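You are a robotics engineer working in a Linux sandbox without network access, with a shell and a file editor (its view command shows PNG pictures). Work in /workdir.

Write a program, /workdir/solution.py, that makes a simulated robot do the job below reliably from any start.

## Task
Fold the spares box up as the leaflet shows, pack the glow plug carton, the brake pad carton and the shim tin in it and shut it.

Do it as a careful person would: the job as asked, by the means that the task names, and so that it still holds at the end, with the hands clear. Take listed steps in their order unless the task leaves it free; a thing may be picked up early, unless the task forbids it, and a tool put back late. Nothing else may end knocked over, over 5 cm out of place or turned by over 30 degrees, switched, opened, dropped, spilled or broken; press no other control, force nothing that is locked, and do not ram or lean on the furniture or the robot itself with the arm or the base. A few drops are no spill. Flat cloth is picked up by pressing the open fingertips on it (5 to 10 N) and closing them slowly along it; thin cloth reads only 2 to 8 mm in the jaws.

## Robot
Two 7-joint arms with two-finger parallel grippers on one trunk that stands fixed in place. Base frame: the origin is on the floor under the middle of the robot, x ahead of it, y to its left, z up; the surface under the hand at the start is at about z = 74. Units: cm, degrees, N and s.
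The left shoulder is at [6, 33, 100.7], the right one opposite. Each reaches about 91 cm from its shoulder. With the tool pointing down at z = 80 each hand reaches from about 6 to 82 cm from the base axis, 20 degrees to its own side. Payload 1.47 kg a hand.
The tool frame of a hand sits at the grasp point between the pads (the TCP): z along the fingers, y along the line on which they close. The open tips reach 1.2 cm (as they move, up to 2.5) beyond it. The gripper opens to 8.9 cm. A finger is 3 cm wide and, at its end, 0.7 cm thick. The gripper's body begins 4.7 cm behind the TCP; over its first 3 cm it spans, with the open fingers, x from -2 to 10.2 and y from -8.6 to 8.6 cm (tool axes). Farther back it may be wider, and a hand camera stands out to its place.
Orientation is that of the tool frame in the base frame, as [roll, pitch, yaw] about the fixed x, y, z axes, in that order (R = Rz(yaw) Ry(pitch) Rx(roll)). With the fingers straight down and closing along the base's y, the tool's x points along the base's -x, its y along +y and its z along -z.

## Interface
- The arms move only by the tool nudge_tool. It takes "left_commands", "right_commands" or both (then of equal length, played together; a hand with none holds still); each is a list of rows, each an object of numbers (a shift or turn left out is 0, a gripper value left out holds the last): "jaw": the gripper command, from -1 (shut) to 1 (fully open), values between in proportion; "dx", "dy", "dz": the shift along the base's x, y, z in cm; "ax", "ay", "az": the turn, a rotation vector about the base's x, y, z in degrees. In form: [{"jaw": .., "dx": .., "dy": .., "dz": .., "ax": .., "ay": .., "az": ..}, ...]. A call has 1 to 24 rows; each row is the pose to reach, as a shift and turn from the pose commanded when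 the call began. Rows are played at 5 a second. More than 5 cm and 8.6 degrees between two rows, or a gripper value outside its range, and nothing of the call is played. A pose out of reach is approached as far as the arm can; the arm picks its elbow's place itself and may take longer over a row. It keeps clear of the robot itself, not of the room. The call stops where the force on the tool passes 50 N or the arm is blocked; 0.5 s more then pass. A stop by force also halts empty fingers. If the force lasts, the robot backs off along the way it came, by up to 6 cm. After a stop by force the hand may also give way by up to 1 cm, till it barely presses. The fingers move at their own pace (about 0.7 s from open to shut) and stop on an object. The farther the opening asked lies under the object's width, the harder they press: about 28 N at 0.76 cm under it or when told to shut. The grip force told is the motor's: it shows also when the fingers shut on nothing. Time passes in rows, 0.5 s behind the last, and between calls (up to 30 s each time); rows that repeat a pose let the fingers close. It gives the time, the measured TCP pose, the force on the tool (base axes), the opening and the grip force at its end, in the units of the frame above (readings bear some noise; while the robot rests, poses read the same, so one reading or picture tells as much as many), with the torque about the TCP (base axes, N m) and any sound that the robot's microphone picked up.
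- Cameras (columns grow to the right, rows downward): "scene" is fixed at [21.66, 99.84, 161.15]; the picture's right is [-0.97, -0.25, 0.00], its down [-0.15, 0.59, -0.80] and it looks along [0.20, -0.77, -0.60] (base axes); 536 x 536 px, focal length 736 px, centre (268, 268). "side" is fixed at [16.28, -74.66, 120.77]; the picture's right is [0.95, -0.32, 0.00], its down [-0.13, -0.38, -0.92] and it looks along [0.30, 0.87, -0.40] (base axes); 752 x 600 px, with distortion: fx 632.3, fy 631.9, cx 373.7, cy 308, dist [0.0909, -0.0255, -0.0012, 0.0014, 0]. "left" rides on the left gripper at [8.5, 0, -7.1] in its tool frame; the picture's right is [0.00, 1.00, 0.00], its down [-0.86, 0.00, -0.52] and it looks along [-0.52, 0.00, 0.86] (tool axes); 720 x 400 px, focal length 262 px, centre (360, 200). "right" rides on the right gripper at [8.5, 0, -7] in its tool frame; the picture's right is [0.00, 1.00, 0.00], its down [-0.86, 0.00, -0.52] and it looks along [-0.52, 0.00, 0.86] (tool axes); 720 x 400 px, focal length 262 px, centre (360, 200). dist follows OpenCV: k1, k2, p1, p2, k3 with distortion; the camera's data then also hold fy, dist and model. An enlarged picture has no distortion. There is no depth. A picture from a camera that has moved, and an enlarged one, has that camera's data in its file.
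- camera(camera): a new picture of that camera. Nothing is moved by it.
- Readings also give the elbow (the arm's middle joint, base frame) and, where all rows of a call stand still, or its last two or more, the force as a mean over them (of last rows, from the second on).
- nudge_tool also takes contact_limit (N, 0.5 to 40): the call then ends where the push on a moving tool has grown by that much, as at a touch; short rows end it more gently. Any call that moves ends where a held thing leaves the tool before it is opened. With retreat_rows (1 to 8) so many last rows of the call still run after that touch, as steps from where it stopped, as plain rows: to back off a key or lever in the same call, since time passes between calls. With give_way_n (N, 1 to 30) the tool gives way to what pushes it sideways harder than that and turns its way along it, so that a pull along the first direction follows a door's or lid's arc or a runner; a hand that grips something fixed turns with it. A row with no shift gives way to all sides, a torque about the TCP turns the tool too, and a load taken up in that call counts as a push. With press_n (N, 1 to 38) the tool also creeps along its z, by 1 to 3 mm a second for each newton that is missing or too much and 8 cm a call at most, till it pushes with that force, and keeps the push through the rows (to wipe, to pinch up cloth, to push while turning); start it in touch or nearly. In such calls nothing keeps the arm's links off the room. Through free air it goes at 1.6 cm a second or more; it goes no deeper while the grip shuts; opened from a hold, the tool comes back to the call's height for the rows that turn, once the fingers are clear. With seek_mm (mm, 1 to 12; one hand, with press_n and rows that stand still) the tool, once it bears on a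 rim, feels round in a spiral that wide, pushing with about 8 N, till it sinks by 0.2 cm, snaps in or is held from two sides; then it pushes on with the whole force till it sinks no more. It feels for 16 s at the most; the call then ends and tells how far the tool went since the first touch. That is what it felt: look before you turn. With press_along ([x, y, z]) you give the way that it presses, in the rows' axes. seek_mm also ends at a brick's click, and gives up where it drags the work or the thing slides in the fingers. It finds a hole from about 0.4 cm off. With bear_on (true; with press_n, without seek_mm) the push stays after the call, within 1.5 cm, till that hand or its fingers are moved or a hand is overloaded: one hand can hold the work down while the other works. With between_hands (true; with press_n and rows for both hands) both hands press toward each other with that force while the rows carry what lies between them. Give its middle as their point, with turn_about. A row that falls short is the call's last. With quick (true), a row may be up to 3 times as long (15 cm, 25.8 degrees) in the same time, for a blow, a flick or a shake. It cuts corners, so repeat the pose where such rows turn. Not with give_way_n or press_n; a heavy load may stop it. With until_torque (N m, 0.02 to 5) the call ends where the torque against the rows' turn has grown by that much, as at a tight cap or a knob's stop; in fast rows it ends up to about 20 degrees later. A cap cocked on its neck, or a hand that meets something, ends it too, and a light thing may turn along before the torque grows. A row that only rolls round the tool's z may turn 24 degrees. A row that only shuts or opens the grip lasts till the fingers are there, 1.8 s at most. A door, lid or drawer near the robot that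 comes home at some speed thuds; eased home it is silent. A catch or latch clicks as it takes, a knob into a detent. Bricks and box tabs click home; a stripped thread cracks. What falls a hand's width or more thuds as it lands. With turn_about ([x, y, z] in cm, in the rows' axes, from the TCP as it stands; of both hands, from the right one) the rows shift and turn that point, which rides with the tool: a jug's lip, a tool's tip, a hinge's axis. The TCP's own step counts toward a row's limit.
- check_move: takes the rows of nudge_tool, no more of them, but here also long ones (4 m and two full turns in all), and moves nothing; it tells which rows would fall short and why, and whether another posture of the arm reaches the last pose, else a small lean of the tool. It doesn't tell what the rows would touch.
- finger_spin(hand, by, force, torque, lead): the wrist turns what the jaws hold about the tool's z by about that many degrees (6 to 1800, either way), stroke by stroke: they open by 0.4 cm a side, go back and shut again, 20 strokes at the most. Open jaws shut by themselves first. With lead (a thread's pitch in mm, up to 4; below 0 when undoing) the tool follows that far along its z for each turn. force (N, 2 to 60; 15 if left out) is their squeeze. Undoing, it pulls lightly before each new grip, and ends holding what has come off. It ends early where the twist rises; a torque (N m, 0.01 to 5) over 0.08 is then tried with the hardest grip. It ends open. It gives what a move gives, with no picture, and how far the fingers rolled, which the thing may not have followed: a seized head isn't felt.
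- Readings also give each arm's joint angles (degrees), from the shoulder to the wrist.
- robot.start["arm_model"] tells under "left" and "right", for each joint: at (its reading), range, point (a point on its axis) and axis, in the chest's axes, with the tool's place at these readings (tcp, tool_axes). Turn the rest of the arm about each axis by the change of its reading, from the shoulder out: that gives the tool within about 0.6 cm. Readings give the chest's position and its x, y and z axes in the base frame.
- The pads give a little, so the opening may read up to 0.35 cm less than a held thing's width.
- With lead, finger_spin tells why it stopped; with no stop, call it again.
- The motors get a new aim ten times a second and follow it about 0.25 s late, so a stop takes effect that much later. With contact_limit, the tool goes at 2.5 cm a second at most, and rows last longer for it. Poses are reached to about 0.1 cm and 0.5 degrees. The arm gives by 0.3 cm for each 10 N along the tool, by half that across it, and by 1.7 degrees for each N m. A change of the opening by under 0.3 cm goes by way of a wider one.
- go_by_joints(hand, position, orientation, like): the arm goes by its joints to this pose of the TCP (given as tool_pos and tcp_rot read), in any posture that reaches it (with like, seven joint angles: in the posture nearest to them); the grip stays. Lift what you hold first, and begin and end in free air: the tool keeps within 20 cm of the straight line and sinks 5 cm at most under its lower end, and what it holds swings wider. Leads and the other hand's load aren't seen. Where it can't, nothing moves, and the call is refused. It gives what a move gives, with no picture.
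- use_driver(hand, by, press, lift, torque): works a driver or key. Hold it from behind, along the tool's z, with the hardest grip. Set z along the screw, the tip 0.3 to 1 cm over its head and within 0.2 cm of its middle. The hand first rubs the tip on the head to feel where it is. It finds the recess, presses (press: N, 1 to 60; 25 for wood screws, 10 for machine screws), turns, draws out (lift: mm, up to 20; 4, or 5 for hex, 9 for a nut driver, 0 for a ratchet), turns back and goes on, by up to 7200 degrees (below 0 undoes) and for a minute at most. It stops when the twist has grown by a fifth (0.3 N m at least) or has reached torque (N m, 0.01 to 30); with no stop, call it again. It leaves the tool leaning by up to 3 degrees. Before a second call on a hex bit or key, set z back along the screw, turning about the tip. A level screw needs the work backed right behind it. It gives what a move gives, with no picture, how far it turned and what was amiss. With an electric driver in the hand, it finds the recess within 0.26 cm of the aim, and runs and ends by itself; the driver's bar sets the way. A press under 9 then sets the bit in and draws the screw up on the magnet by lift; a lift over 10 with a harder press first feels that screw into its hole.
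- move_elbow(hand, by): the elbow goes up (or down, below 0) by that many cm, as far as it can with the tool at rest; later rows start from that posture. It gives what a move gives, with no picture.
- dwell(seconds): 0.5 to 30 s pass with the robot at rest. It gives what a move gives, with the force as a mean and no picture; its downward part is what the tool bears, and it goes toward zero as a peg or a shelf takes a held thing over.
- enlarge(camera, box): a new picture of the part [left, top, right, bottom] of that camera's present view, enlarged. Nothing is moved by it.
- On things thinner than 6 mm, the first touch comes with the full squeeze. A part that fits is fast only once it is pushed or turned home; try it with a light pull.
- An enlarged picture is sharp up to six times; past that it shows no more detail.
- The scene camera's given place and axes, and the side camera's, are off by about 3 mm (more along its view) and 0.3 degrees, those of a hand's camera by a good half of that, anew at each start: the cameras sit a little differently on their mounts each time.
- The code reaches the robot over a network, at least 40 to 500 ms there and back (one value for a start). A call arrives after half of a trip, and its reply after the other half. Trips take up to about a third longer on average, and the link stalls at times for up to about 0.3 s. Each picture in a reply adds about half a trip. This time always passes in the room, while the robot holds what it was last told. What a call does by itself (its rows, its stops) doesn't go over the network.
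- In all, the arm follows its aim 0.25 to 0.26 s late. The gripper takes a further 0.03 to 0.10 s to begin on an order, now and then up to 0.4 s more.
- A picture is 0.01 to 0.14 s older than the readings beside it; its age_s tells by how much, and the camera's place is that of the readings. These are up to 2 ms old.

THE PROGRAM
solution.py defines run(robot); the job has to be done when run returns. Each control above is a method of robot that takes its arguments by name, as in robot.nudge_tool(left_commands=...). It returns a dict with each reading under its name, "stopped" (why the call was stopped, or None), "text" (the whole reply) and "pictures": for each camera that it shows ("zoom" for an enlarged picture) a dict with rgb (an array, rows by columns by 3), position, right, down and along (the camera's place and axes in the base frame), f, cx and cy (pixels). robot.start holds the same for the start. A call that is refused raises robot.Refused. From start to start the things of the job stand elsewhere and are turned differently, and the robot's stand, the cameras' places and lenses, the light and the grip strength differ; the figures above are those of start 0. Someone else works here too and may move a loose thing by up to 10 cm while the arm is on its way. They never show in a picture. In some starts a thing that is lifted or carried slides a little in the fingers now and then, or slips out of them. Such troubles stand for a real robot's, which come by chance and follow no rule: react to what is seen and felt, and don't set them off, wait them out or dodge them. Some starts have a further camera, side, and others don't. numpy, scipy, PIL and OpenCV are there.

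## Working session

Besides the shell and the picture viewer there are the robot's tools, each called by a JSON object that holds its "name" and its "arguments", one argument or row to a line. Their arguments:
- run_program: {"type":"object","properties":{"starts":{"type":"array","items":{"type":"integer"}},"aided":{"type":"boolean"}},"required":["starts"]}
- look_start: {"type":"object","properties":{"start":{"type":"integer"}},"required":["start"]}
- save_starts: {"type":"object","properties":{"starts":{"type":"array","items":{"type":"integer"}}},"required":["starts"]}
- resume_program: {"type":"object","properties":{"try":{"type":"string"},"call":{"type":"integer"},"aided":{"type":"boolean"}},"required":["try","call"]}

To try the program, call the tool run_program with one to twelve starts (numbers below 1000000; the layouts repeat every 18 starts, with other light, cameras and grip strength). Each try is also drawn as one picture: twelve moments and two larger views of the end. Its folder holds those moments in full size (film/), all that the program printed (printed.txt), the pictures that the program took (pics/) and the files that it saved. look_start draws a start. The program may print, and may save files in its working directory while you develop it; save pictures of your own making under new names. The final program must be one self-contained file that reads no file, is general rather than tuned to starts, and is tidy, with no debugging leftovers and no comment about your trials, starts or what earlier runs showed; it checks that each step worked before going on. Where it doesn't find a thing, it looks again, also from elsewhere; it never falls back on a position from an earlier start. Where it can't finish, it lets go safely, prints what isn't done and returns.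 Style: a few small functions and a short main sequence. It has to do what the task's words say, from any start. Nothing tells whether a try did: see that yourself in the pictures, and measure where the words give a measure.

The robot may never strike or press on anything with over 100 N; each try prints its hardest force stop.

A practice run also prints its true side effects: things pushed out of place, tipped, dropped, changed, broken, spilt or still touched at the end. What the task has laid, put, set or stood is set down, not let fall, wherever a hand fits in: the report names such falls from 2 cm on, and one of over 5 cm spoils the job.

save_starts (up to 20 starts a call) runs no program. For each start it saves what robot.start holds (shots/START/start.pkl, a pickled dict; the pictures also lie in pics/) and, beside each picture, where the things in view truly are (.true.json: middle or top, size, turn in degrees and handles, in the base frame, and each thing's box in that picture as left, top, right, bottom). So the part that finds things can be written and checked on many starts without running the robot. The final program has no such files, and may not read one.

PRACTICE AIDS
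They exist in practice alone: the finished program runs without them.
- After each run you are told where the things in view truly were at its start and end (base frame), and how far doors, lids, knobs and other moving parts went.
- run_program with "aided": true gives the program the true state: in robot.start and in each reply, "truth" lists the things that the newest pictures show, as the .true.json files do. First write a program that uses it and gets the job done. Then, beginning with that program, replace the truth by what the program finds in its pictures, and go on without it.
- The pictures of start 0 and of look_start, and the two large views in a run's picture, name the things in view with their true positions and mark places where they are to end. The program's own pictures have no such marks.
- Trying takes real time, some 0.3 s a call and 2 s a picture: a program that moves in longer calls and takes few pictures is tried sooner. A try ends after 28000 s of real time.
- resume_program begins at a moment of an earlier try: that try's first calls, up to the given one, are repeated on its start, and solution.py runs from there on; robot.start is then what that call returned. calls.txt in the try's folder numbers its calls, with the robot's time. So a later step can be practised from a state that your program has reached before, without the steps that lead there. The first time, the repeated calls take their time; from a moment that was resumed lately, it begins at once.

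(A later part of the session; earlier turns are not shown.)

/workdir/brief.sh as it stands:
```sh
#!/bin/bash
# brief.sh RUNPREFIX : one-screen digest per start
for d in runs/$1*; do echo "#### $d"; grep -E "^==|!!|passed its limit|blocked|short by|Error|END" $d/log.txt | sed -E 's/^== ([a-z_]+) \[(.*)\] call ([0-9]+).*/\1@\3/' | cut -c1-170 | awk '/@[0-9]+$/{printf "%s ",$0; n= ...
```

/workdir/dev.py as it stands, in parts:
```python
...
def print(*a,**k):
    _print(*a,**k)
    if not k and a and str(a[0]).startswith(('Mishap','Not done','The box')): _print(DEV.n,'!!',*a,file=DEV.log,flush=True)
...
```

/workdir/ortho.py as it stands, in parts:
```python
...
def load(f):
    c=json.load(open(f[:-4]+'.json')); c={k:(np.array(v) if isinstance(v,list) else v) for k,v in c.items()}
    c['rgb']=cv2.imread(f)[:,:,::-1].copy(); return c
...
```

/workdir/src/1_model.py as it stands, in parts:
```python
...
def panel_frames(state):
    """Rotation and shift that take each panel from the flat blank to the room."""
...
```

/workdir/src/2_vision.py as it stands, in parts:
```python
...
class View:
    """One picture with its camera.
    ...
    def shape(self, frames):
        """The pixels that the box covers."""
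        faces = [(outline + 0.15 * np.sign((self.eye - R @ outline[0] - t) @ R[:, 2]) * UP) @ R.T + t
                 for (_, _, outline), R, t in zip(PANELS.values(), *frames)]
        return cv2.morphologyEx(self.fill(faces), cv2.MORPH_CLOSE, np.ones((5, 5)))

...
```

```bash
cd /workdir; ./brief.sh 049 | cut -c1-260; awk '/== raise_back/{p=1} p' runs/049_start13/log.txt | cut -c1-150 | head -120
```

```text
#### runs/049_start0
hold_down@8 raise_side@18 hold_down@35 raise_side@46 fold_ears@63 hold_down@76 fold_ears@87 lock_front@100 raise_back@160 pack@179 pack_spare@179 pack_spare@192 pack_spare@205 bring_round@218 crease_wings@218 lower_lid@230 
236 !! Mishap: the box is not where it was
lower_lid@248 tuck_flap@261 
278 !! Mishap: a wing or the flap is outside
285 !! Mishap: a wing or the flap is outside
292 !! Mishap: a wing or the flap is outside
295 !! Not done: shut the lid
END real 995s LS=88 LF=90 LB=92 RS=88 RF=91 RB=91 WT=84 IW=94 FW=91 BW=91 LID=86 LW=86 RW=86 FL=93

#### runs/049_start1
hold_down@16 raise_side@26 hold_down@44 raise_side@55 fold_ears@73 hold_down@86 fold_ears@97 lock_front@110 
124 stand_front r(-18.7,0.1,4.5)    right hand out of reach, approached as far as the arm can: row 10 (row 10: the arm would meet the other arm; short by 0.1 cm and 6.0 d
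129 stand_front r(-13.6,0.2,4.6) FW=51   right hand out of reach, approached as far as the arm can: row 3 (row 3: the arm would meet the other arm; short by 0.6 cm and 1.
130 roll_front r(-14.0,0.1,4.5)    right hand out of reach, approached as far as the arm can: row 3 (row 3: the arm would meet the other arm; short by 0.0 cm and 4.0 degr
raise_back@154 pack@173 pack_spare@173 pack_spare@186 pack_spare@199 bring_round@212 crease_wings@221 lower_lid@233 
239 !! Mishap: the box is not where it was
lower_lid@251 
257 !! Mishap: the box is not where it was
crease_wings@266 lower_lid@274 
280 !! Mishap: the box is not where it was
lower_lid@297 
303 !! Mishap: the box is not where it was
306 !! Not done: shut the lid
END real 1153s RS=88 RF=90 RB=94 LS=90 LF=90 LB=93 WT=83 IW=96 FW=91 LID=18 RW=50 BW=36 LW=49

#### runs/049_start10
hold_down@8 raise_side@18 hold_down@35 raise_side@46 fold_ears@65 hold_down@78 fold_ears@89 lock_front@102 
207 !! Mishap: the front wall is not locked
hold_down@217 fold_ears@227 
251 pinch_ear l(0.8,1.3,1.0)F(3,-2,5) r(-6.9,-7.6,1.6)F(-5,0,8)w3.17 FW=71 WT=69 IW=-13 box(56.0, 0.0, 35.0, 0)  STOP:row 5 (left hand): the force on the tool passed its 
251 !! Mishap: stopped in row 5 (left hand): the force on the tool passed its limit at 60 N (the readings are from after the stop); the commanded pose is now the measured
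hold_down@265 fold_ears@275 lock_front@275 
294 lock_front l(-6.6,0.1,9.8)F(2,-1,3)w5.94 r(3.1,-2.6,1.1)F(0,3,2) LF=84 WT=40 IW=54 BW=2 box(57.3, 2.5, 33.0, 0)  STOP:row 3 (right hand): the force on the tool passed
294 !! Mishap: stopped in row 3 (right hand): the force on the tool passed its limit at 50 N (the readings are from after the stop); the commanded pose is now the measure
hold_down@303 fold_ears@313 hold_down@321 fold_ears@332 lock_front@332 
418 !! Mishap: the front wall is not locked
422 !! Not done: fold the tray, raise the back wall, pack the spares, bring the box round, shut the lid
END real 1378s LS=89 LF=90 LB=89 RS=89 RF=90 RB=95 WT=89 IW=90 FW=89 BW=2 LID=-2

#### runs/049_start11
hold_down@16 raise_side@26 hold_down@43 raise_side@54 fold_ears@71 hold_down@84 fold_ears@95 
124 !! Mishap: the right ears do not stay in
hold_down@134 fold_ears@144 lock_front@144 raise_back@185 pack@204 pack_spare@204 pack_spare@218 
225 pack_spare l(18.9,19.0,-0.1)F(-3,1,10)w0.02   STOP:row 1 (left hand): the force on the tool passed its limit at 50 
225 !! Mishap: stopped in row 1 (left hand): the force on the tool passed its limit at 50 N (the readings are from after the stop); the commanded pose is now the measured
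pack@233 pack_spare@233 pack_spare@247 bring_round@260 crease_wings@260 lower_lid@272 tuck_flap@285 
301 !! Mishap: a wing or the flap is outside
308 !! Mishap: a wing or the flap is outside
315 !! Mishap: a wing or the flap is outside
322 !! Mishap: a wing or the flap is outside
325 !! Not done: shut the lid
END real 1060s RS=89 RF=90 RB=90 LS=89 LF=90 LB=90 IW=97 WT=84 FW=91 LID=85 RW=86 BW=91 LW=86 FL=94

#### runs/049_start13
hold_down@8 raise_side@18 hold_down@35 raise_side@46 fold_ears@65 hold_down@78 fold_ears@89 lock_front@102 
205 !! Mishap: the front wall is not locked
hold_down@215 fold_ears@225 lock_front@225 raise_back@247 pack@266 pack_spare@266 pack_spare@279 pack_spare@293 bring_round@306 crease_wings@315 lower_lid@327 tuck_flap@340 
357 !! Mishap: a wing or the flap is outside
364 !! Mishap: a wing or the flap is outside
371 !! Mishap: a wing or the flap is outside
378 !! Mishap: a wing or the flap is outside
381 !! Not done: shut the lid
END real 1171s LS=88 LF=90 LB=90 RS=88 RF=89 RB=89 WT=85 IW=94 FW=90 BW=91 LID=86 LW=86 RW=86 FL=93

#### runs/049_start8
hold_down@8 raise_side@18 hold_down@36 raise_side@47 fold_ears@65 hold_down@78 fold_ears@89 lock_front@102 raise_back@183 pack@202 pack_spare@202 
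208 pack_spare l(-16.2,14.0,-0.1)F(-1,-0,4)w5.20   STOP:row 1 (left hand): the force on the tool passed its limit at 50 
208 !! Mishap: stopped in row 1 (left hand): the force on the tool passed its limit at 50 N (the readings are from after the stop); the commanded pose is now the measured
pack@218 pack_spare@218 pack_spare@231 pack_spare@244 bring_round@257 crease_wings@266 lower_lid@278 tuck_flap@291 
307 !! Mishap: a wing or the flap is outside
314 !! Mishap: a wing or the flap is outside
321 !! Mishap: a wing or the flap is outside
328 !! Mishap: a wing or the flap is outside
331 !! Not done: shut the lid
END real 1108s RS=88 RF=90 RB=90 LS=88 LF=90 LB=89 WT=84 IW=94 FW=90 BW=91 LID=84 RW=86 LW=86 FL=94

== raise_back [] call 247 t=474.7
248 raise_back l(15.9,18.0,7.9)w0.00 r(-6.6,-3.5,8.0)w2.99   
250 LOOK20 err(-0.04,-0.02,0.4)  agree [0.96, 0.97] 0.2s
251 pinch_front_wall r(-6.7,-3.4,2.1)   
252 pinch_front_wall r(-6.7,-3.4,2.0)w0.97   
253 raise_back r(-6.6,-3.4,8.5)w0.97   
254 raise_back l(15.9,9.3,3.5)  box(45.0, -3.3, 27.0, 0)  
255 raise_back l(16.0,9.3,3.6)F(-0,1,-2) r(-6.6,-3.5,2.1)F(-0,-3,2)w1.06 BW=26 LID=7 LW=5 box(45.1, -3.2, 26.0, 3)  
256 raise_back l(6.4,7.3,11.9) LID=15 LW=2 box(44.8, -3.2, 28.0, 1)  
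257 raise_back l(2.7,5.5,11.3) r(-6.8,-3.4,2.0)F(-2,0,2)w0.97 LID=41  
258 raise_back   
259 raise_back l(15.4,14.7,6.4) BW=47  
260 raise_back l(15.6,15.9,6.1)   
261 raise_back l(5.9,24.0,15.9)   
262 raise_back r(-6.7,-3.5,2.0)w2.95   
263 raise_back r(-6.7,-3.5,8.1)   
264 raise_back l(4.0,10.5,26.4)w8.83 r(4.2,-10.7,26.4)w8.85 LID=20  
266 LOOK21 err(-0.13,-0.01,-0.7) BW=45/46 LID=21/20 agree [1.0, 1.0] 0.4s
== pack [] call 266 t=512.6
  spares glow err(0.02,0.17,-2) brak err(0.20,0.07,1) shim err(-0.05,-0.80,-63)
== pack_spare ['glow plug carton'] call 266 t=512.6
267 pack_spare r(-25.5,-28.5,26.8)   
  plan (0, np.float64(70.48528137207029), 0)
268 pack_spare l(7.3,20.3,5.9)w7.45   
  spot glow err(0.06,0.14,-0)
270 pack_spare l(7.2,20.3,2.6)   
271 pack_spare l(7.2,20.4,0.3)   
272 pack_spare l(7.3,20.4,-0.0)F(-1,1,6)w5.18   
273 pack_spare l(-1.5,-3.9,5.4)w5.18   
274 pack_spare l(-1.5,-4.1,0.3)w5.18   STOP:row 12 (left hand): the force on the tool changed by as much as 
275 pack_spare l(-1.5,-4.1,0.4)w6.12   
276 pack_spare l(-1.6,-4.0,8.6)   
277 pack l(4.0,10.4,26.4)w8.72 r(3.9,-10.8,26.7)    lj(-8,-27)
279 LOOK22 err(-0.11,-0.05,-0.7) BW=45/46 LID=20/20 agree [0.99, 0.98] 0.4s
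  spares brak err(0.20,0.07,1) shim err(0.02,-0.90,-33) glow err(-0.15,0.13,0)
== pack_spare ['brake pad carton'] call 279 t=539.4
280 pack_spare r(-25.5,-28.5,26.9)   
  plan (0, np.float64(102.73379745483396), 0)
281 pack_spare l(21.5,15.9,6.0)w7.82   
  spot brak err(0.05,-0.01,-0)
283 pack_spare l(21.3,15.9,2.6)   
284 pack_spare l(21.3,16.0,0.2)   
285 pack_spare l(21.3,15.9,-0.0)F(-1,0,5)w5.62   
286 pack_spare l(-1.1,13.9,5.2)w5.62   
287 pack_spare l(-1.3,4.0,5.5)w5.62   
288 pack_spare l(-1.3,4.0,0.3)w5.62   STOP:row 12 (left hand): the force on the tool changed by as much as 
289 pack_spare l(-1.3,4.0,0.4)w6.53   
290 pack_spare l(-1.4,4.1,8.5)   
291 pack l(4.1,10.3,26.4)w8.73 r(4.0,-10.7,26.8)    lj(-6,-26)
293 LOOK23 err(-0.11,0.09,0.2) BW=45/46 LID=20/20 agree [0.99, 1.0] 0.4s
  spares shim err(0.08,-0.87,28) glow err(-0.10,0.05,0) brak err(-0.12,-0.02,1)
== pack_spare ['shim tin'] call 293 t=568.8
294 pack_spare l(11.1,42.9,26.4)w8.73    lj(-29,-36)
  plan (0, -105.0, 0)
295 pack_spare r(-10.2,-19.9,6.4)w6.32   
  spot shim err(-0.01,-0.17,73)
297 pack_spare r(-9.9,-19.1,2.9)   
298 pack_spare r(-9.8,-19.2,0.5)   
299 pack_spare r(-9.8,-19.2,0.1)w4.08   
300 pack_spare r(3.2,-0.2,5.7)w4.08   
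301 pack_spare r(3.1,-0.2,0.4)w4.08   STOP:row 12 (right hand): the force on the tool changed by as much as
302 pack_spare r(3.1,-0.2,0.5)w4.96   
303 pack_spare r(3.1,-0.0,8.6)   
304 pack l(4.0,10.6,26.2)w8.73 r(4.0,-10.7,26.4)w8.87    lj(-6,-26)
306 LOOK24 err(-0.08,0.05,0.3) BW=45/46 LID=20/20 agree [1.0, 1.0] 0.4s
  spares glow err(-0.16,0.09,2) brak err(-0.07,0.03,-1) shim err(0.01,-0.10,-20)
== bring_round [] call 306 t=593.1
307 bring_round l(-7.0,0.1,6.8)w2.97 r(-25.5,-28.4,26.8)   
308 pinch_front_wall l(-6.9,0.0,2.3)   
309 pinch_front_wall l(-6.9,0.0,2.3)w0.96 IW=94 BW=46  
310 bring_round l(-6.9,0.1,2.3)w0.96  box(43.8, -3.8, 0.0, 0)  
311 bring_round l(-6.8,0.1,2.3)w2.97   
312 bring_round l(-6.8,0.1,7.5)   
313 bring_round l(4.0,10.5,26.4)w8.86 r(4.2,-10.4,26.5)    lj(-30,-8)
315 LOOK25 err(-0.17,0.07,0.0) BW=44/45 LID=20/20 agree [0.98, 1.0] 0.4s
== crease_wings [] call 315 t=610.1
316 crease_wings l(16.2,13.5,15.4)w5.07 r(16.3,-13.5,15.5)w5.01   
317 crease_wings l(13.7,9.4,10.2) r(13.9,-9.7,10.3)   
318 crease_wings l(13.7,9.4,10.2)w0.27 r(13.8,-9.7,10.3)w0.26 LW=-0  
319 crease_wings l(11.7,7.7,11.2)F(-1,2,1)w0.31 LW=76  
320 crease_wings l(12.0,8.5,11.1)F(0,2,0)w0.31 LID=18 LW=54  
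321 crease_wings r(11.8,-7.9,11.3)w0.34 RW=77 box(43.9, -4.0, 1.0, 0)  
322 crease_wings r(12.2,-8.6,11.2)w0.28 RW=56  
323 crease_wings l(12.0,8.5,11.1)w1.99 r(12.2,-8.7,11.2)w1.99 LW=49 RW=50  
324 crease_wings l(11.7,10.8,17.7) r(11.7,-11.0,17.9)   
325 shut l(4.0,10.6,26.4)w8.88 r(4.2,-10.7,26.6)w8.88    lj(-7,-6)
327 LOOK26 err(-0.12,-0.01,-0.4) BW=44/46 LID=20/19 LW=49/49 RW=50/50 FL=1/-0 agree [0.95, 1.0] 0.5s
== lower_lid [] call 327 t=640.2
328 lower_lid l(12.1,17.0,13.9)w2.97 r(12.1,-17.2,14.0)w2.95   
329 lower_lid l(17.7,7.7,10.3) r(18.0,-7.6,10.4)   
330 lower_lid l(4.5,7.6,12.4) r(4.6,-7.8,12.7) BW=80 LID=29 box(43.2, -4.0, 2.0, 0)  
331 lower_lid l(2.8,7.4,11.5) r(2.8,-7.6,11.6) BW=86 LID=32 LW=52 RW=52  
333 LOOK27 err(-0.18,-0.12,-0.6) BW=71/86 LID=29/32 agree [0.55, 0.65] 0.2s
334 lower_lid l(-1.3,6.0,7.6)F(1,5,2) r(-1.3,-6.1,7.7)F(0,-6,-0) BW=91 LID=58 LW=92 RW=96 box(41.3, -4.3, 2.0, 0)  
335 lower_lid l(-1.5,6.9,7.6) r(-1.4,-7.1,7.8) LW=86 RW=86 box(41.1, -4.2, 2.0, 0)  
336 lower_lid l(0.1,9.9,11.2) r(0.4,-10.1,11.4)   
337 shut l(4.0,10.5,26.3)w8.85 r(4.1,-10.5,26.5)w8.83 WT=85   lj(-6,-9)
338 shut l(4.0,10.5,26.3) r(4.1,-10.6,26.5)    lj(-6,-9)
340 LOOK28 err(-0.08,-0.01,0.4) BW=89/91 LID=58/57 LW=90/86 RW=90/86 FL=4/-0 agree [1.0, 0.98] 0.5s
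== tuck_flap ['left'] call 340 t=666.9
341 tuck_flap l(-10.8,-0.0,12.9)w0.00 r(10.7,-0.9,9.1)w0.00   
342 tuck_flap r(8.8,-0.8,2.2)   
343 tuck_flap l(-8.1,-0.1,13.0)F(-4,-1,3) r(9.0,-0.9,2.2)F(3,-0,-1)  box(41.4, -4.3, 3.0, 0)  
344 tuck_flap l(-7.0,0.0,7.8)F(-3,-0,1) r(8.9,-0.9,2.2)F(3,-0,-1) FL=88  
345 tuck_flap l(-6.4,0.0,7.4)F(-2,-1,1) r(8.9,-0.9,2.2)F(3,-1,1) FL=98 box(41.2, -4.2, 2.0, 0)  
346 tuck_flap l(-12.4,0.0,10.3) FL=49  
348 LOOK29 err(0.04,0.05,0.4) LID=57/56 FL=49/49 agree [0.97, 0.97] 0.3s
349 tuck_flap l(-5.9,0.0,15.3)w4.64    lj(14,-4)
350 tuck_flap l(-3.2,-0.0,11.3)F(-4,1,2) FL=93  
351 tuck_flap l(-4.2,-0.0,10.2)F(-3,0,1)w2.73 r(8.7,-0.9,2.2)F(4,-1,0) FL=95  
352 tuck_flap l(-5.1,-0.1,5.4) LID=82  
353 tuck_flap l(-5.2,-0.0,4.9)F(0,-0,3) LID=86 FL=93  
354 tuck_flap l(-5.4,0.1,9.8) r(10.0,-0.9,9.0)   
355 shut l(3.9,10.6,26.6)w8.88 r(4.1,-10.6,26.6)w8.89    lj(-7,-14)
357 LOOK30 err(-0.15,0.04,-0.1) BW=86/90 LID=89/86 LW=90/87 RW=90/87 FL=64/93 agree [1.0, 1.0] 0.6s
357 !! Mishap: a wing or the flap is outside
358 let_go r(4.4,-11.2,27.3)   
359 let_go l(4.0,11.1,27.3)    lj(-8,-15)
360 rest    [[-65, 33, 93, 102, -34, 82, -56], [-88, 47, 114, 128, -17, 60, -57]]
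361 rest    [[-65, 33, 93, 102, -34, 82, -56], [-65, 34, 93, 102, -34, 82, -56]]
```

```bash
cd /workdir; for s in 0 13; do echo "#### $s"; awk '/== lock_front/{p=1} /== raise_back/{p=0} p' runs/049_start$s/log.txt | grep -vE "^[0-9]+ (lift_edge|let_go|rest|attempt|hold_down)" | sed -E 's/STOP:row ([0-9]+) \([a-z]+ hand\): the (force|held).*(heard.*)?$/S:\2/; s/ +/ /g; s/[lr]j\([-0-9,]*\)//' | cut -c1-130 | head -62; done
```

```text
#### 0
== lock_front ['left'] call 100 t=204.3
110 LOOK11 err(-0.06,0.00,-0.4) IW=30/26 agree [1.01, 1.02] 0.2s
111 stand_front l(-18.7,0.0,4.3) 
112 stand_front l(-18.7,0.1,0.2) 
113 stand_front l(-12.1,-0.1,1.8)F(-6,-0,1) FW=42 WT=9 IW=28 GAP0.0 
114 stand_front l(-8.7,0.0,3.2)F(-7,1,0) RF=91 FW=91 WT=6 
115 stand_front l(-8.6,0.1,3.2)F(-7,1,-0) 
116 stand_front l(-14.2,0.1,4.6) RF=88 FW=51 
117 roll_front l(-14.0,-0.0,4.8) 
118 roll_front l(-6.1,-0.0,6.3) RF=90 FW=91 WT=10 IW=34 
119 roll_front l(-3.5,-0.1,2.8)F(2,-1,4) LS=87 RS=87 FW=88 WT=76 IW=60 
120 roll_front l(-3.5,-0.1,2.7)F(1,-0,4) 
121 roll_front l(-8.5,-0.0,8.2) LF=88 RF=88 FW=52 WT=43 IW=32 
122 pinch_front l(-8.7,0.1,4.0)w5.98 
123 pinch_front l(-5.6,-0.2,3.4)w3.23 LF=92 RF=92 FW=90 WT=65 IW=47 S:held
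124 pinch_front l(-6.1,-0.2,2.3)w2.36 LS=89 RS=89 LF=90 RF=90 FW=89 WT=88 IW=58 S:held
125 pinch_front l(-6.1,-0.2,2.0)F(-1,-1,5) WT=92 
126 pinch_front l(-6.5,-0.1,2.0)F(4,-5,-1)w1.65 WT=86 IW=77 
127 pinch_front l(-6.6,-0.1,2.1)F(4,-6,-3)w1.49 WT=78 IW=89 
128 pinch_front l(-6.6,-0.1,2.2)w1.21 WT=71 IW=102 
129 pinch_front l(-6.7,-0.1,2.1)w1.15 IW=104 S:force
130 pinch_front l(-6.5,-0.1,2.2)w3.07 FW=87 WT=68 IW=81 
131 pinch_front l(-7.0,-0.0,8.0) LS=87 RS=87 LF=88 RF=88 FW=52 WT=49 IW=57 
132 press_front l(-6.9,0.0,6.0)w0.01 
133 press_front l(-6.9,-0.1,4.7) FW=50 WT=56 IW=64 S:force
134 press_front l(-6.8,-0.2,4.4)F(-2,9,21) LS=90 RS=90 LF=92 RF=92 IW=67 
135 press_front l(-7.0,-0.1,6.7) LS=87 RS=87 LF=90 RF=88 WT=49 IW=57 
136 lock_front l(-8.0,9.1,15.6)w8.91 
138 LOOK12 err(0.03,-0.10,0.6) FW=48/51 WT=63/49 IW=45/57 agree [0.99, 0.96] 0.3s
139 lock_front l(-15.0,-0.1,5.2)w0.01 
140 roll_front l(-14.1,0.1,5.0) 
141 roll_front l(-6.2,0.0,6.3) 
142 roll_front l(-3.9,-0.1,2.6) 
143 roll_front 
144 roll_front l(-8.4,-0.1,8.5) 
145 pinch_front l(-8.7,0.0,3.9)w5.99 FW=49 
146 pinch_front l(-5.7,-0.2,3.2)F(-3,1,3)w3.22 LF=92 RF=91 FW=91 WT=54 IW=63 
147 pinch_front l(-6.2,-0.2,2.2)F(-5,0,5)w2.21 WT=71 IW=80 
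148 pinch_front l(-6.8,-0.2,2.2)F(-2,-3,-0)w0.91 LF=90 IW=110 
149 pinch_front l(-6.8,-0.2,2.2)F(-2,-4,-0)w0.91 
150 pinch_front l(-6.8,-0.2,1.8)F(-4,0,12)w0.92 LS=88 RS=88 WT=76 IW=104 
151 pinch_front l(-6.8,-0.2,1.9)w3.00 IW=102 
152 pinch_front l(-6.9,0.0,8.4) 
153 press_front l(-6.8,-0.0,6.2)w0.02 
154 press_front l(-6.8,-0.1,4.6) WT=81 IW=98 S:force
155 press_front l(-6.7,-0.1,4.5)F(-4,7,21) WT=86 IW=93 
156 press_front l(-7.0,0.1,6.9) 
157 lock_front l(-7.8,9.5,15.3)w8.84 
159 LOOK13 err(0.01,-0.16,0.4) FW=88/89 WT=95/86 IW=95/93 agree [0.99, 1.0] 0.3s
160 release r(2.6,-2.9,2.3) box(42.0, -3.2, 3.0, 0) 
#### 13
== lock_front ['left'] call 102 t=205.0
113 LOOK11 err(0.05,0.02,0.1) IW=29/25 agree [1.0, 1.0] 0.2s
114 stand_front l(-18.9,-0.1,4.3) 
115 stand_front l(-18.8,-0.1,0.3) 
116 stand_front l(-12.3,-0.1,1.8)F(-5,0,0) FW=40 WT=9 IW=30 GAP-0.1 
117 stand_front l(-8.8,-0.0,3.0)F(-5,-1,-2) RF=90 FW=91 WT=5 IW=26 
118 stand_front l(-8.7,-0.0,3.0)F(-5,-1,-2) 
119 stand_front l(-14.4,-0.1,4.6) RF=88 FW=51 
120 roll_front l(-14.1,-0.1,4.8) 
121 roll_front l(-6.4,-0.1,6.2)F(-3,-0,1) RF=90 FW=91 WT=9 IW=33 
122 roll_front l(-3.7,-0.1,3.0)F(1,-0,6) LS=88 LF=92 RF=92 WT=78 IW=55 
123 roll_front l(-3.7,-0.2,2.8)F(1,0,4) RS=88 LF=89 RF=89 FW=87 WT=82 IW=53 
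124 roll_front l(-8.7,-0.0,8.3) RF=88 FW=52 WT=46 IW=29 
125 pinch_front l(-8.7,-0.2,3.6)w6.05 
126 pinch_front l(-5.7,-0.2,3.2)F(-3,1,4)w3.21 LF=94 RF=93 FW=91 WT=72 IW=43 
127 pinch_front l(-6.1,-0.3,2.0)F(-3,-1,3)w2.48 LS=90 RS=90 LF=91 RF=90 WT=94 IW=53 
128 pinch_front l(-6.4,-0.3,2.1)F(1,-3,1)w1.84 FW=88 WT=96 IW=62 
129 pinch_front l(-6.4,-0.3,2.1)F(2,-4,0)w1.84 
130 pinch_front l(-6.4,-0.2,2.1)F(2,-3,0)w1.84 
131 pinch_front l(-6.4,-0.2,2.1)F(2,-6,-2)w1.84 
132 pinch_front l(-6.4,-0.1,2.1)F(1,-4,-3)w1.84 IW=64 
133 pinch_front l(-6.4,-0.1,2.3)F(3,-4,-3)w1.84 WT=94 box(45.2, -2.7, 28.0, 1) 
134 pinch_front l(-6.4,-0.1,2.4)F(3,-4,-3)w1.79 BW=2 
135 pinch_front l(-6.2,-0.1,2.5)w3.08 FW=87 WT=87 IW=52 
136 pinch_front l(-6.8,-0.1,8.0) LS=87 RS=88 LF=89 RF=88 FW=52 WT=55 IW=36 
137 lock_front l(-7.9,9.5,15.3)w8.85 
139 LOOK12 err(0.07,-0.04,0.3) FW=51/52 WT=43/55 IW=49/36 agree [0.99, 0.98] 0.2s
140 lock_front l(-15.0,-0.2,4.9)w0.00 
141 roll_front l(-14.2,-0.2,4.7) 
142 roll_front l(-6.2,-0.0,6.1) FW=60 WT=57 
143 roll_front l(-3.5,-0.1,3.0)F(2,3,13) LS=92 RS=91 LF=93 RF=92 FW=79 WT=53 IW=77 
144 roll_front l(-3.5,-0.1,2.7)F(3,2,9) LF=89 RF=89 FW=82 WT=56 
145 roll_front l(-8.6,-0.2,8.4) LS=87 RS=88 RF=88 FW=52 WT=55 IW=44 
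146 pinch_front l(-8.7,-0.1,3.7)w6.07 FW=49 
147 pinch_front l(-5.8,-0.2,3.2)w3.18 LF=93 RF=92 FW=90 WT=66 IW=52 S:held
148 pinch_front l(-6.1,-0.2,2.0)F(-0,-2,2)w2.37 LS=89 LF=92 WT=85 IW=63 
149 pinch_front l(-6.6,-0.2,2.0)F(1,-5,0)w1.65 LF=90 RF=90 FW=88 IW=80 
150 pinch_front l(-6.6,-0.2,2.0)F(3,-5,0)w1.56 WT=83 
151 pinch_front l(-6.7,-0.1,2.1)F(1,-4,0)w1.58 WT=80 IW=86 
152 pinch_front l(-6.7,-0.1,2.1)F(0,-4,-1)w1.44 WT=77 IW=91 
153 pinch_front l(-6.7,-0.1,2.1)w1.44 
154 pinch_front l(-6.7,-0.1,2.1)F(-2,5,15)w1.44 IW=92 
155 pinch_front l(-6.7,-0.0,2.2)w3.03 WT=73 IW=76 
156 pinch_front l(-7.1,-0.0,8.3) LS=87 RF=88 FW=52 WT=55 IW=53 
157 press_front l(-6.9,0.0,6.3)w0.02 
158 press_front l(-6.9,-0.0,4.7) FW=51 WT=60 IW=59 S:force
159 press_front l(-6.7,-0.1,4.4)F(-1,8,21) LS=90 RS=90 LF=93 RF=90 FW=53 IW=62 
160 press_front l(-6.8,-0.1,6.7) LS=87 RS=88 LF=90 RF=88 WT=55 IW=53 
161 lock_front l(-7.9,9.7,15.5)w8.90 
163 LOOK13 err(0.09,0.03,-0.1) FW=52/52 WT=49/55 IW=61/53 agree [1.0, 1.0] 0.2s
164 lock_front l(-15.0,0.2,5.0)w0.00 
165 roll_front l(-14.1,0.2,4.8) 
166 roll_front l(-6.4,0.1,6.2) 
167 roll_front l(-4.0,0.1,2.5) FW=49 
168 roll_front 
169 roll_front l(-8.6,0.2,8.3) 
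170 pinch_front l(-8.7,0.2,3.8)w6.03 
171 pinch_front l(-5.7,0.1,3.2)F(-2,-1,1)w3.23 LF=92 RF=90 FW=90 WT=60 IW=57 
172 pinch_front l(-6.2,0.1,1.9)F(-2,0,3)w2.27 LS=88 WT=78 IW=74 
173 pinch_front l(-6.8,0.1,1.9)F(1,-2,0)w1.31 LF=90 FW=89 WT=73 IW=98 
174 pinch_front l(-6.8,0.1,1.9)F(1,-2,-0)w1.26 WT=71 IW=102 
175 pinch_front l(-6.8,0.0,1.8)F(-1,6,16)w1.19 
```

```bash
cd /workdir; cat tmp/showlook.py; grep -E "LOOK" runs/049_start0/log.txt | tail -9; python3 tmp/showlook.py runs/049_start13/look27.pkl runs/049_start13/look30.pkl
```

```text
import glob,sys,pickle
exec(''.join(open(f).read() for f in sorted(glob.glob('src/*.py'))))
rows=[]
for f in sys.argv[1:]:
    d=pickle.load(open(f,'rb')); ims=[]
    for c,p,sp in d['pics'][:2]:
        v=View(p,d['fix'][c],d['grey'][c],sp); im=p['rgb'].copy()
        if 'after' in d:
            fr=panel_frames(d['after']); w,px,n=v.rim(fr); m=find_edges(v,fr,0.25)
            for k,q in zip(w,px): cv2.circle(im,tuple(np.round(q).astype(int)),2,(0,200,0) if k in m[0] else (255,0,0) if k in m[3] else (0,0,255),-1)
        cv2.putText(im,f[-22:]+c,(4,14),0,0.5,(255,255,0),1); ims.append(im)
    while len(ims)<2: ims.append(ims[0]*0)
    rows.append(np.concatenate(ims,1))
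cv2.imwrite('tmp/a.png',np.concatenate(rows)[...,::-1])
236 LOOK20 err(0.90,-0.06,0.5) BW=80/87 LID=42/31 agree [0.21, 0.36] 1.4s
245 LOOK21 err(-0.04,0.06,-2.5) BW=40/46 LID=24/19 LW=35/49 RW=54/49 FL=6/-0 agree [0.94, 0.87] 0.6s
248 LOOK22 err(-0.19,0.03,-0.4) BW=45/46 LID=20/19 LW=50/49 RW=48/49 FL=1/-0 agree [0.99, 1.0] 0.5s
254 LOOK23 err(-0.09,-0.10,-0.5) BW=86/88 LID=15/31 agree [0.57, 0.65] 0.3s
261 LOOK24 err(-0.11,-0.02,0.4) BW=88/91 LID=59/58 LW=90/86 RW=90/86 FL=5/-0 agree [0.99, 0.99] 0.5s
269 LOOK25 err(-0.05,0.10,0.4) LID=57/57 FL=58/48 agree [0.97, 0.88] 0.4s
278 LOOK26 err(-0.12,-0.05,-0.2) BW=85/90 LID=90/86 LW=90/87 RW=90/87 FL=63/93 agree [1.0, 1.0] 0.6s
285 LOOK27 err(-0.14,-0.06,-0.3) BW=85/90 LID=89/86 LW=90/87 RW=90/87 FL=64/93 agree [1.0, 1.0] 0.6s
292 LOOK28 err(-0.11,-0.01,-0.5) BW=86/90 LID=89/86 LW=90/87 RW=90/87 FL=65/93 agree [1.0, 1.0] 0.6s
```

View /workdir/tmp/a.png

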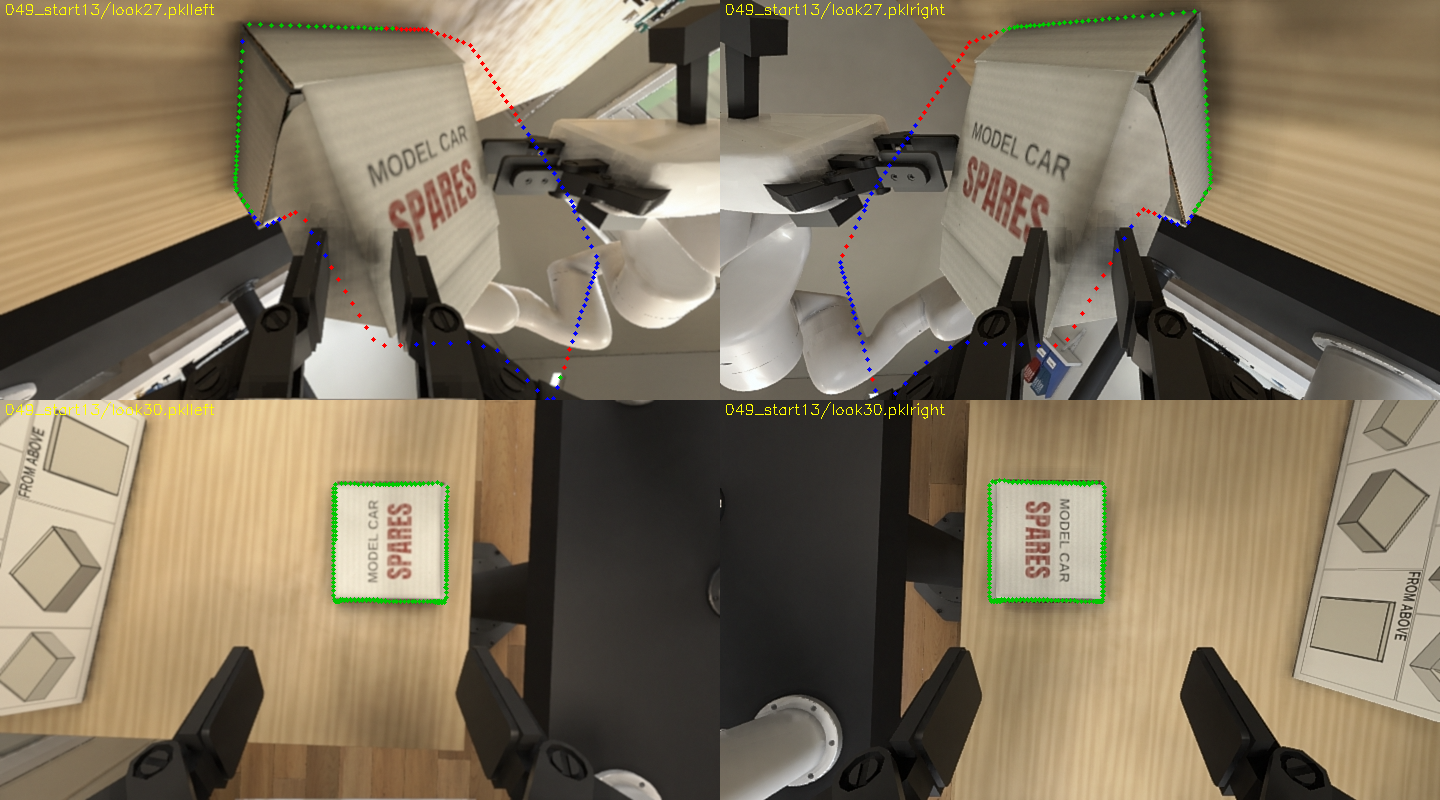

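```bash
cd /workdir; cat > lg.sh <<'E'
#!/bin/bash
# lg.sh run from to : compact log lines between call numbers
awk -v a=$2 -v b=$3 '/^[0-9]+ /{n=$1} n>=a&&n<=b' runs/$1/log.txt | sed -E 's/STOP:row ([0-9]+) \([a-z]+ hand\): the (force|held)[^:]*( heard.*)?$/S:\2\3/; s/ +/ /g; s/[lr]j\([-0-9,]*\)//g; s/np.float64//g' | cut -c1-${4:-140}
E
chmod +x lg.sh; ./lg.sh 049_start11 95 133 | grep -v "^[0-9]* \(let_go\|rest\)"; ./lg.sh 049_start11 217 233;  grep -E "LOOK" runs/049_start10/log.txt | cut -c1-190 | sed -n '8,24p'
```

```text
95 LOOK10 err(0.06,-0.05,-0.3) agree [0.95, 0.98] 0.2s
== fold_ears ['right'] call 95 t=198.5
96 pinch_ear r(9.4,-10.8,7.2)w0.02 
97 pinch_ear r(6.9,-7.1,1.7)w5.50 RS=86 RB=114 
98 pinch_ear r(4.9,-7.0,1.5)F(2,-1,0)w1.42 RS=92 RB=164 
99 pinch_ear 
100 pinch_ear r(9.4,-7.3,7.0)w5.43 RS=87 RB=90 
101 pinch_ear r(-9.5,-10.8,7.3)w0.02 
102 pinch_ear r(-7.2,-7.0,1.5)w5.52 RF=112 
103 pinch_ear r(-5.1,-7.0,1.5)w1.41 RS=89 RF=161 
104 pinch_ear 
105 pinch_ear r(-9.5,-7.3,7.1)w5.51 RS=86 RF=88 
106 look_over_side r(-0.1,-9.3,15.6)w8.71 
108 LOOK11 err(0.03,-0.03,0.6) RB=89/90 RF=12/88 RS=86/86 agree [0.95, 1.0] 0.2s
109 pinch_ear r(-9.8,-10.8,7.1)w0.00 
110 pinch_ear r(-7.1,-7.2,1.6)w5.42 RS=83 RF=114 
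111 pinch_ear r(-5.0,-7.2,1.7)w1.19 RS=89 RF=165 
112 pinch_ear 
113 pinch_ear r(-10.0,-7.4,7.0)w5.53 RS=87 RF=95 
114 look_over_side r(-0.2,-9.3,15.6)w8.63 
116 LOOK12 err(0.05,-0.02,-0.4) RB=88/90 RF=6/95 RS=87/87 agree [0.95, 1.01] 0.3s
117 pinch_ear r(-9.7,-10.8,7.3)w0.00 
118 pinch_ear r(-7.2,-7.0,1.6)w5.53 RF=110 
119 pinch_ear r(-4.7,-7.2,1.6)w1.18 RS=90 RF=167 box(36.0, 11.9, -6.0, 0) 
120 pinch_ear 
121 pinch_ear r(-9.6,-7.2,7.3)w5.48 RS=87 RF=98 
122 look_over_side r(-0.1,-9.2,15.6)w8.66 
124 LOOK13 err(0.01,-0.03,-0.3) RB=87/90 RF=6/98 RS=87/87 agree [0.95, 1.01] 0.2s
124 !! Mishap: the right ears do not stay in
132 attempt l(4.1,10.6,20.6)w8.86 r(3.9,-10.4,20.2)w8.66 
218 LOOK21 err(-0.03,-0.03,-0.2) BW=45/45 LID=18/18 agree [0.99, 0.98] 0.4s
 spares brak err(0.24,-1.38,-16) shim err(0.17,-0.34,-67) glow err(-0.14,-0.32,0)
== pack_spare ['brake pad carton'] call 218 t=459.5
219 pack_spare r(5.2,-52.0,26.8) 
 plan (0, (189.5785614013672), 0)
220 pack_spare l(19.4,17.4,15.9)w7.79 
221 pack_spare l(19.5,17.4,5.8) 
 spot brak err(-0.06,0.02,0)
223 pack_spare l(18.9,18.8,2.4) 
224 pack_spare l(18.7,19.0,0.1) 
225 pack_spare l(18.9,19.0,-0.1)F(-3,1,10)w0.02 S:force
225 !! Mishap: stopped in row 1 (left hand): the force on the tool passed its limit at 50 N (the readings are from after the stop); the comm
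226 let_go r(5.2,-52.0,27.9) 
227 let_go l(19.0,18.9,7.9) 
228 rest l(18.9,18.9,19.2) 
229 rest [[-65, 33, 93, 102, -34, 82, -56], [-23, -35, 7, 137, 4, 78, -63]]
230 rest [[-65, 33, 93, 102, -34, 82, -56], [-65, 34, 93, 102, -34, 82, -56]]
231 attempt l(3.9,10.5,26.4)w8.82 r(3.8,-10.8,26.6) 
233 LOOK22 err(-0.05,0.01,-0.3) BW=44/45 LID=18/18 agree [0.99, 0.98] 0.3s
== pack [] call 233 t=490.0
 spares shim err(0.19,-0.35,-66) glow err(-0.04,-0.04,-0) brak err(0.13,0.03,0)
== pack_spare ['brake pad carton'] call 233 t=490.0
82 LOOK8 err(-0.04,-0.12,-0.4)  agree [1.01, 1.0] 0.2s
89 LOOK9 err(-0.01,0.00,-0.4)  agree [1.01, 1.0] 0.2s
102 LOOK10 err(0.04,-0.05,-0.4) LB=87/89 LF=89/90 LS=86/86 agree [0.99, 1.02] 0.2s
113 LOOK11 err(0.04,-0.09,0.3) IW=29/26 agree [0.99, 1.04] 0.2s
139 LOOK12 err(0.13,0.01,-0.3) FW=51/52 WT=43/53 IW=52/42 agree [1.01, 0.98] 0.2s
165 LOOK13 err(0.03,-0.00,0.0) FW=53/51 WT=51/53 IW=54/54 agree [1.08, 0.98] 0.3s
186 LOOK14 err(0.06,-0.06,0.1) FW=53/51 WT=48/53 IW=61/56 agree [1.01, 1.0] 0.2s
207 LOOK15 err(0.06,-0.02,0.1) FW=54/52 WT=48/53 IW=66/59 agree [1.0, 0.98] 0.2s
217 LOOK16 err(-0.07,-0.06,-0.3) LS=86/87 LF=92/90 LB=86/89 RS=88/88 RF=-4/88 RB=86/90 FW=48/52 WT=68/53 IW=40/58 agree [0.95, 1.0] 0.5s
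220 LOOK17 err(-0.03,-0.07,-0.2)  agree [0.95, 1.0] 0.2s
227 LOOK18 err(-0.04,-0.03,-0.3)  agree [1.03, 0.99] 0.2s
235 LOOK19 err(-0.09,-0.01,-0.2) RB=54/90 RF=50/88 RS=92/88 agree [0.65, 0.99] 0.3s
248 LOOK20 err(-0.30,-0.28,0.4) RB=80/95 RF=33/85 RS=87/88 agree [0.8, 0.98] 0.3s
262 LOOK21 err(-0.03,-0.11,0.2) LS=85/86 LF=87/88 LB=87/89 RS=86/86 RF=88/88 RB=90/94 FW=36/46 WT=36/52 IW=59/0 agree [0.97, 0.97] 1.1s
265 LOOK22 err(-0.03,-0.11,0.1) LS=85/86 LF=88/88 LB=86/89 RS=87/86 RF=88/88 RB=91/94 FW=30/46 WT=51/52 IW=62/0 agree [0.84, 0.98] 0.5s
268 LOOK23 err(-0.04,-0.12,0.2)  agree [0.89, 0.82] 0.2s
275 LOOK24 err(0.03,-0.06,0.2)  agree [0.81, 0.79] 0.2s
```

```bash
cd /workdir; python3 - <<'E'
import pickle,glob
for f in ['look21','spot222','look22']:
    d=pickle.load(open(f'runs/049_start11/{f}.pkl','rb')); t=d['truth']['brake pad carton']; print(f,t['centre'],t['yaw'])
E
./lg.sh 049_start11 233 240; python3 tmp/showlook.py runs/049_start11/look11.pkl runs/049_start10/look16.pkl
```

```text
look21 [56.6, 28.6, 74.9] 116.0
spot222 [56.6, 28.6, 74.9] 116.0
look22 [50.3, 26.2, 74.9] 113.0
233 LOOK22 err(-0.05,0.01,-0.3) BW=44/45 LID=18/18 agree [0.99, 0.98] 0.3s
== pack [] call 233 t=490.0
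 spares shim err(0.19,-0.35,-66) glow err(-0.04,-0.04,-0) brak err(0.13,0.03,0)
== pack_spare ['brake pad carton'] call 233 t=490.0
234 pack_spare r(4.5,-52.2,26.5) 
 plan (0, (23.040019989013672), 24)
235 pack_spare l(13.0,15.6,6.6)w7.81 
 spot brak err(0.14,-0.03,0)
237 pack_spare l(13.0,15.4,3.4) 
238 pack_spare l(13.0,15.6,0.8) 
239 pack_spare l(13.0,15.5,0.6)F(-1,1,5)w5.62 
240 pack_spare l(-1.5,5.4,6.0)w5.62 
```

View /workdir/tmp/a.png

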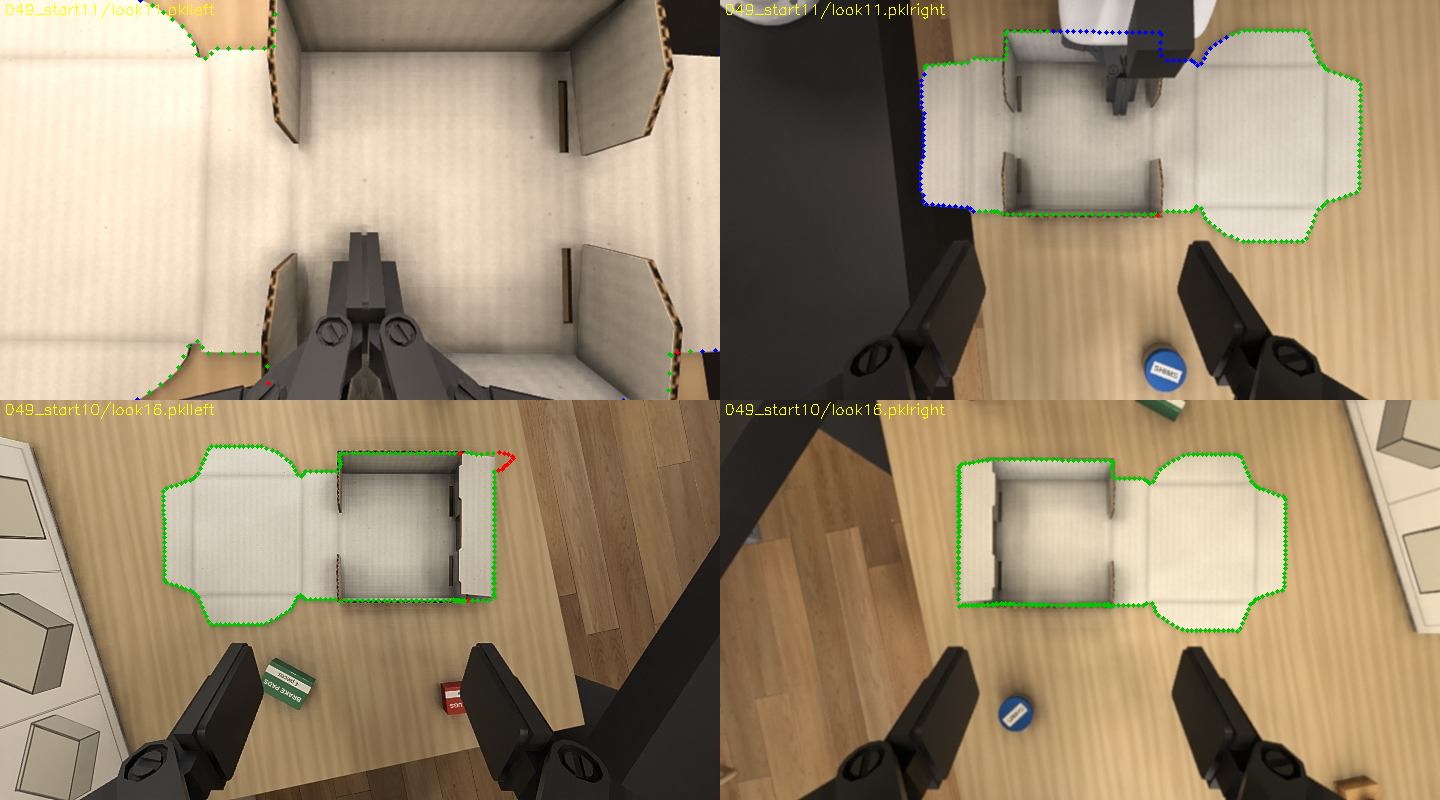

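```bash
cd /workdir; cat > tmp/tint.py <<'E'
import glob,sys,pickle
exec(''.join(open(f).read() for f in sorted(glob.glob('src/*.py'))))
np.set_printoptions(precision=2,suppress=True)
for f in sys.argv[1:]:
    d=pickle.load(open(f,'rb'))
    for c,p,sp in d['pics'][:2]:
        v=View(p,d['fix'][c],d['grey'][c],sp); m=v.shape(panel_frames(d['after'])); lv=v.grey[1]-v.grey[0]
        ins=(cv2.erode(m,np.ones((7,7)))>0)&(v.clear>0); ring=(cv2.dilate(m,np.ones((61,61)))>0)&(cv2.dilate(m,np.ones((11,11)))==0)&(v.clear>0)
        print(f[5:],c,'card',np.percentile(v.tint[ins]-lv,[2,10,50,90]),'wood',np.percentile(v.tint[ring]-lv,[10,50,90,98]))
E
python3 tmp/tint.py runs/049_start10/look{02,16}.pkl runs/049_start{0,1,8,11,13}/look{04,20}.pkl
```

```text
049_start10/look02.pkl left card [-0.03 -0.02 -0.01  0.02] wood [-0.38 -0.33 -0.3  -0.28]
049_start10/look02.pkl right card [-0.03 -0.02 -0.01  0.  ] wood [-0.39 -0.36 -0.33 -0.32]
049_start10/look16.pkl left card [-0.15 -0.04 -0.01  0.02] wood [-0.36 -0.32 -0.29 -0.27]
049_start10/look16.pkl right card [-0.09 -0.03 -0.01  0.01] wood [-0.37 -0.33 -0.29 -0.26]
049_start0/look04.pkl left card [-0.03 -0.02 -0.01  0.01] wood [-0.38 -0.34 -0.31 -0.29]
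049_start0/look04.pkl right card [-0.02 -0.01 -0.    0.01] wood [-0.38 -0.34 -0.3  -0.27]
049_start0/look20.pkl left card [-0.39 -0.23 -0.11 -0.04] wood [-0.38 -0.12  0.06  0.1 ]
049_start0/look20.pkl right card [-0.4  -0.31 -0.07 -0.02] wood [-0.37 -0.29  0.03  0.47]
049_start1/look04.pkl left card [-0.12 -0.07 -0.02  0.04] wood [-0.39 -0.36 -0.32 -0.31]
049_start1/look04.pkl right card [-0.11 -0.1  -0.07 -0.02] wood [-0.46 -0.39 -0.36 -0.34]
049_start1/look20.pkl left card [-0.35 -0.08 -0.03 -0.01] wood [-0.37 -0.33 -0.13 -0.05]
049_start1/look20.pkl right card [-0.28 -0.12 -0.09 -0.07] wood [-0.46 -0.39 -0.32 -0.13]
049_start8/look04.pkl left card [-0.12 -0.04 -0.02  0.02] wood [-0.38 -0.35 -0.28 -0.05]
049_start8/look04.pkl right card [-0.1  -0.02 -0.01  0.  ] wood [-0.38 -0.35 -0.31 -0.29]
049_start8/look20.pkl left card [-0.33 -0.07 -0.06 -0.02] wood [-0.36 -0.32 -0.1  -0.05]
049_start8/look20.pkl right card [-0.24 -0.06 -0.04 -0.  ] wood [-0.36 -0.32 -0.08 -0.04]
049_start11/look04.pkl left card [-0.11 -0.08 -0.02  0.02] wood [-0.59 -0.38 -0.35 -0.33]
049_start11/look04.pkl right card [-0.03 -0.01 -0.    0.01] wood [-0.37 -0.33 -0.28 -0.25]
049_start11/look20.pkl left card [-0.09 -0.05 -0.03 -0.02] wood [-0.36 -0.32 -0.29 -0.27]
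049_start11/look20.pkl right card [-0.04 -0.03 -0.02 -0.  ] wood [-0.36 -0.32 -0.27 -0.24]
049_start13/look04.pkl left card [-0.02 -0.02 -0.    0.02] wood [-0.36 -0.33 -0.29 -0.26]
049_start13/look04.pkl right card [-0.02 -0.01 -0.    0.01] wood [-0.38 -0.34 -0.3  -0.28]
049_start13/look20.pkl left card [-0.22 -0.13 -0.01  0.01] wood [-0.38 -0.34 -0.28 -0.23]
049_start13/look20.pkl right card [-0.08 -0.02 -0.    0.01] wood [-0.36 -0.33 -0.3  -0.27]
```

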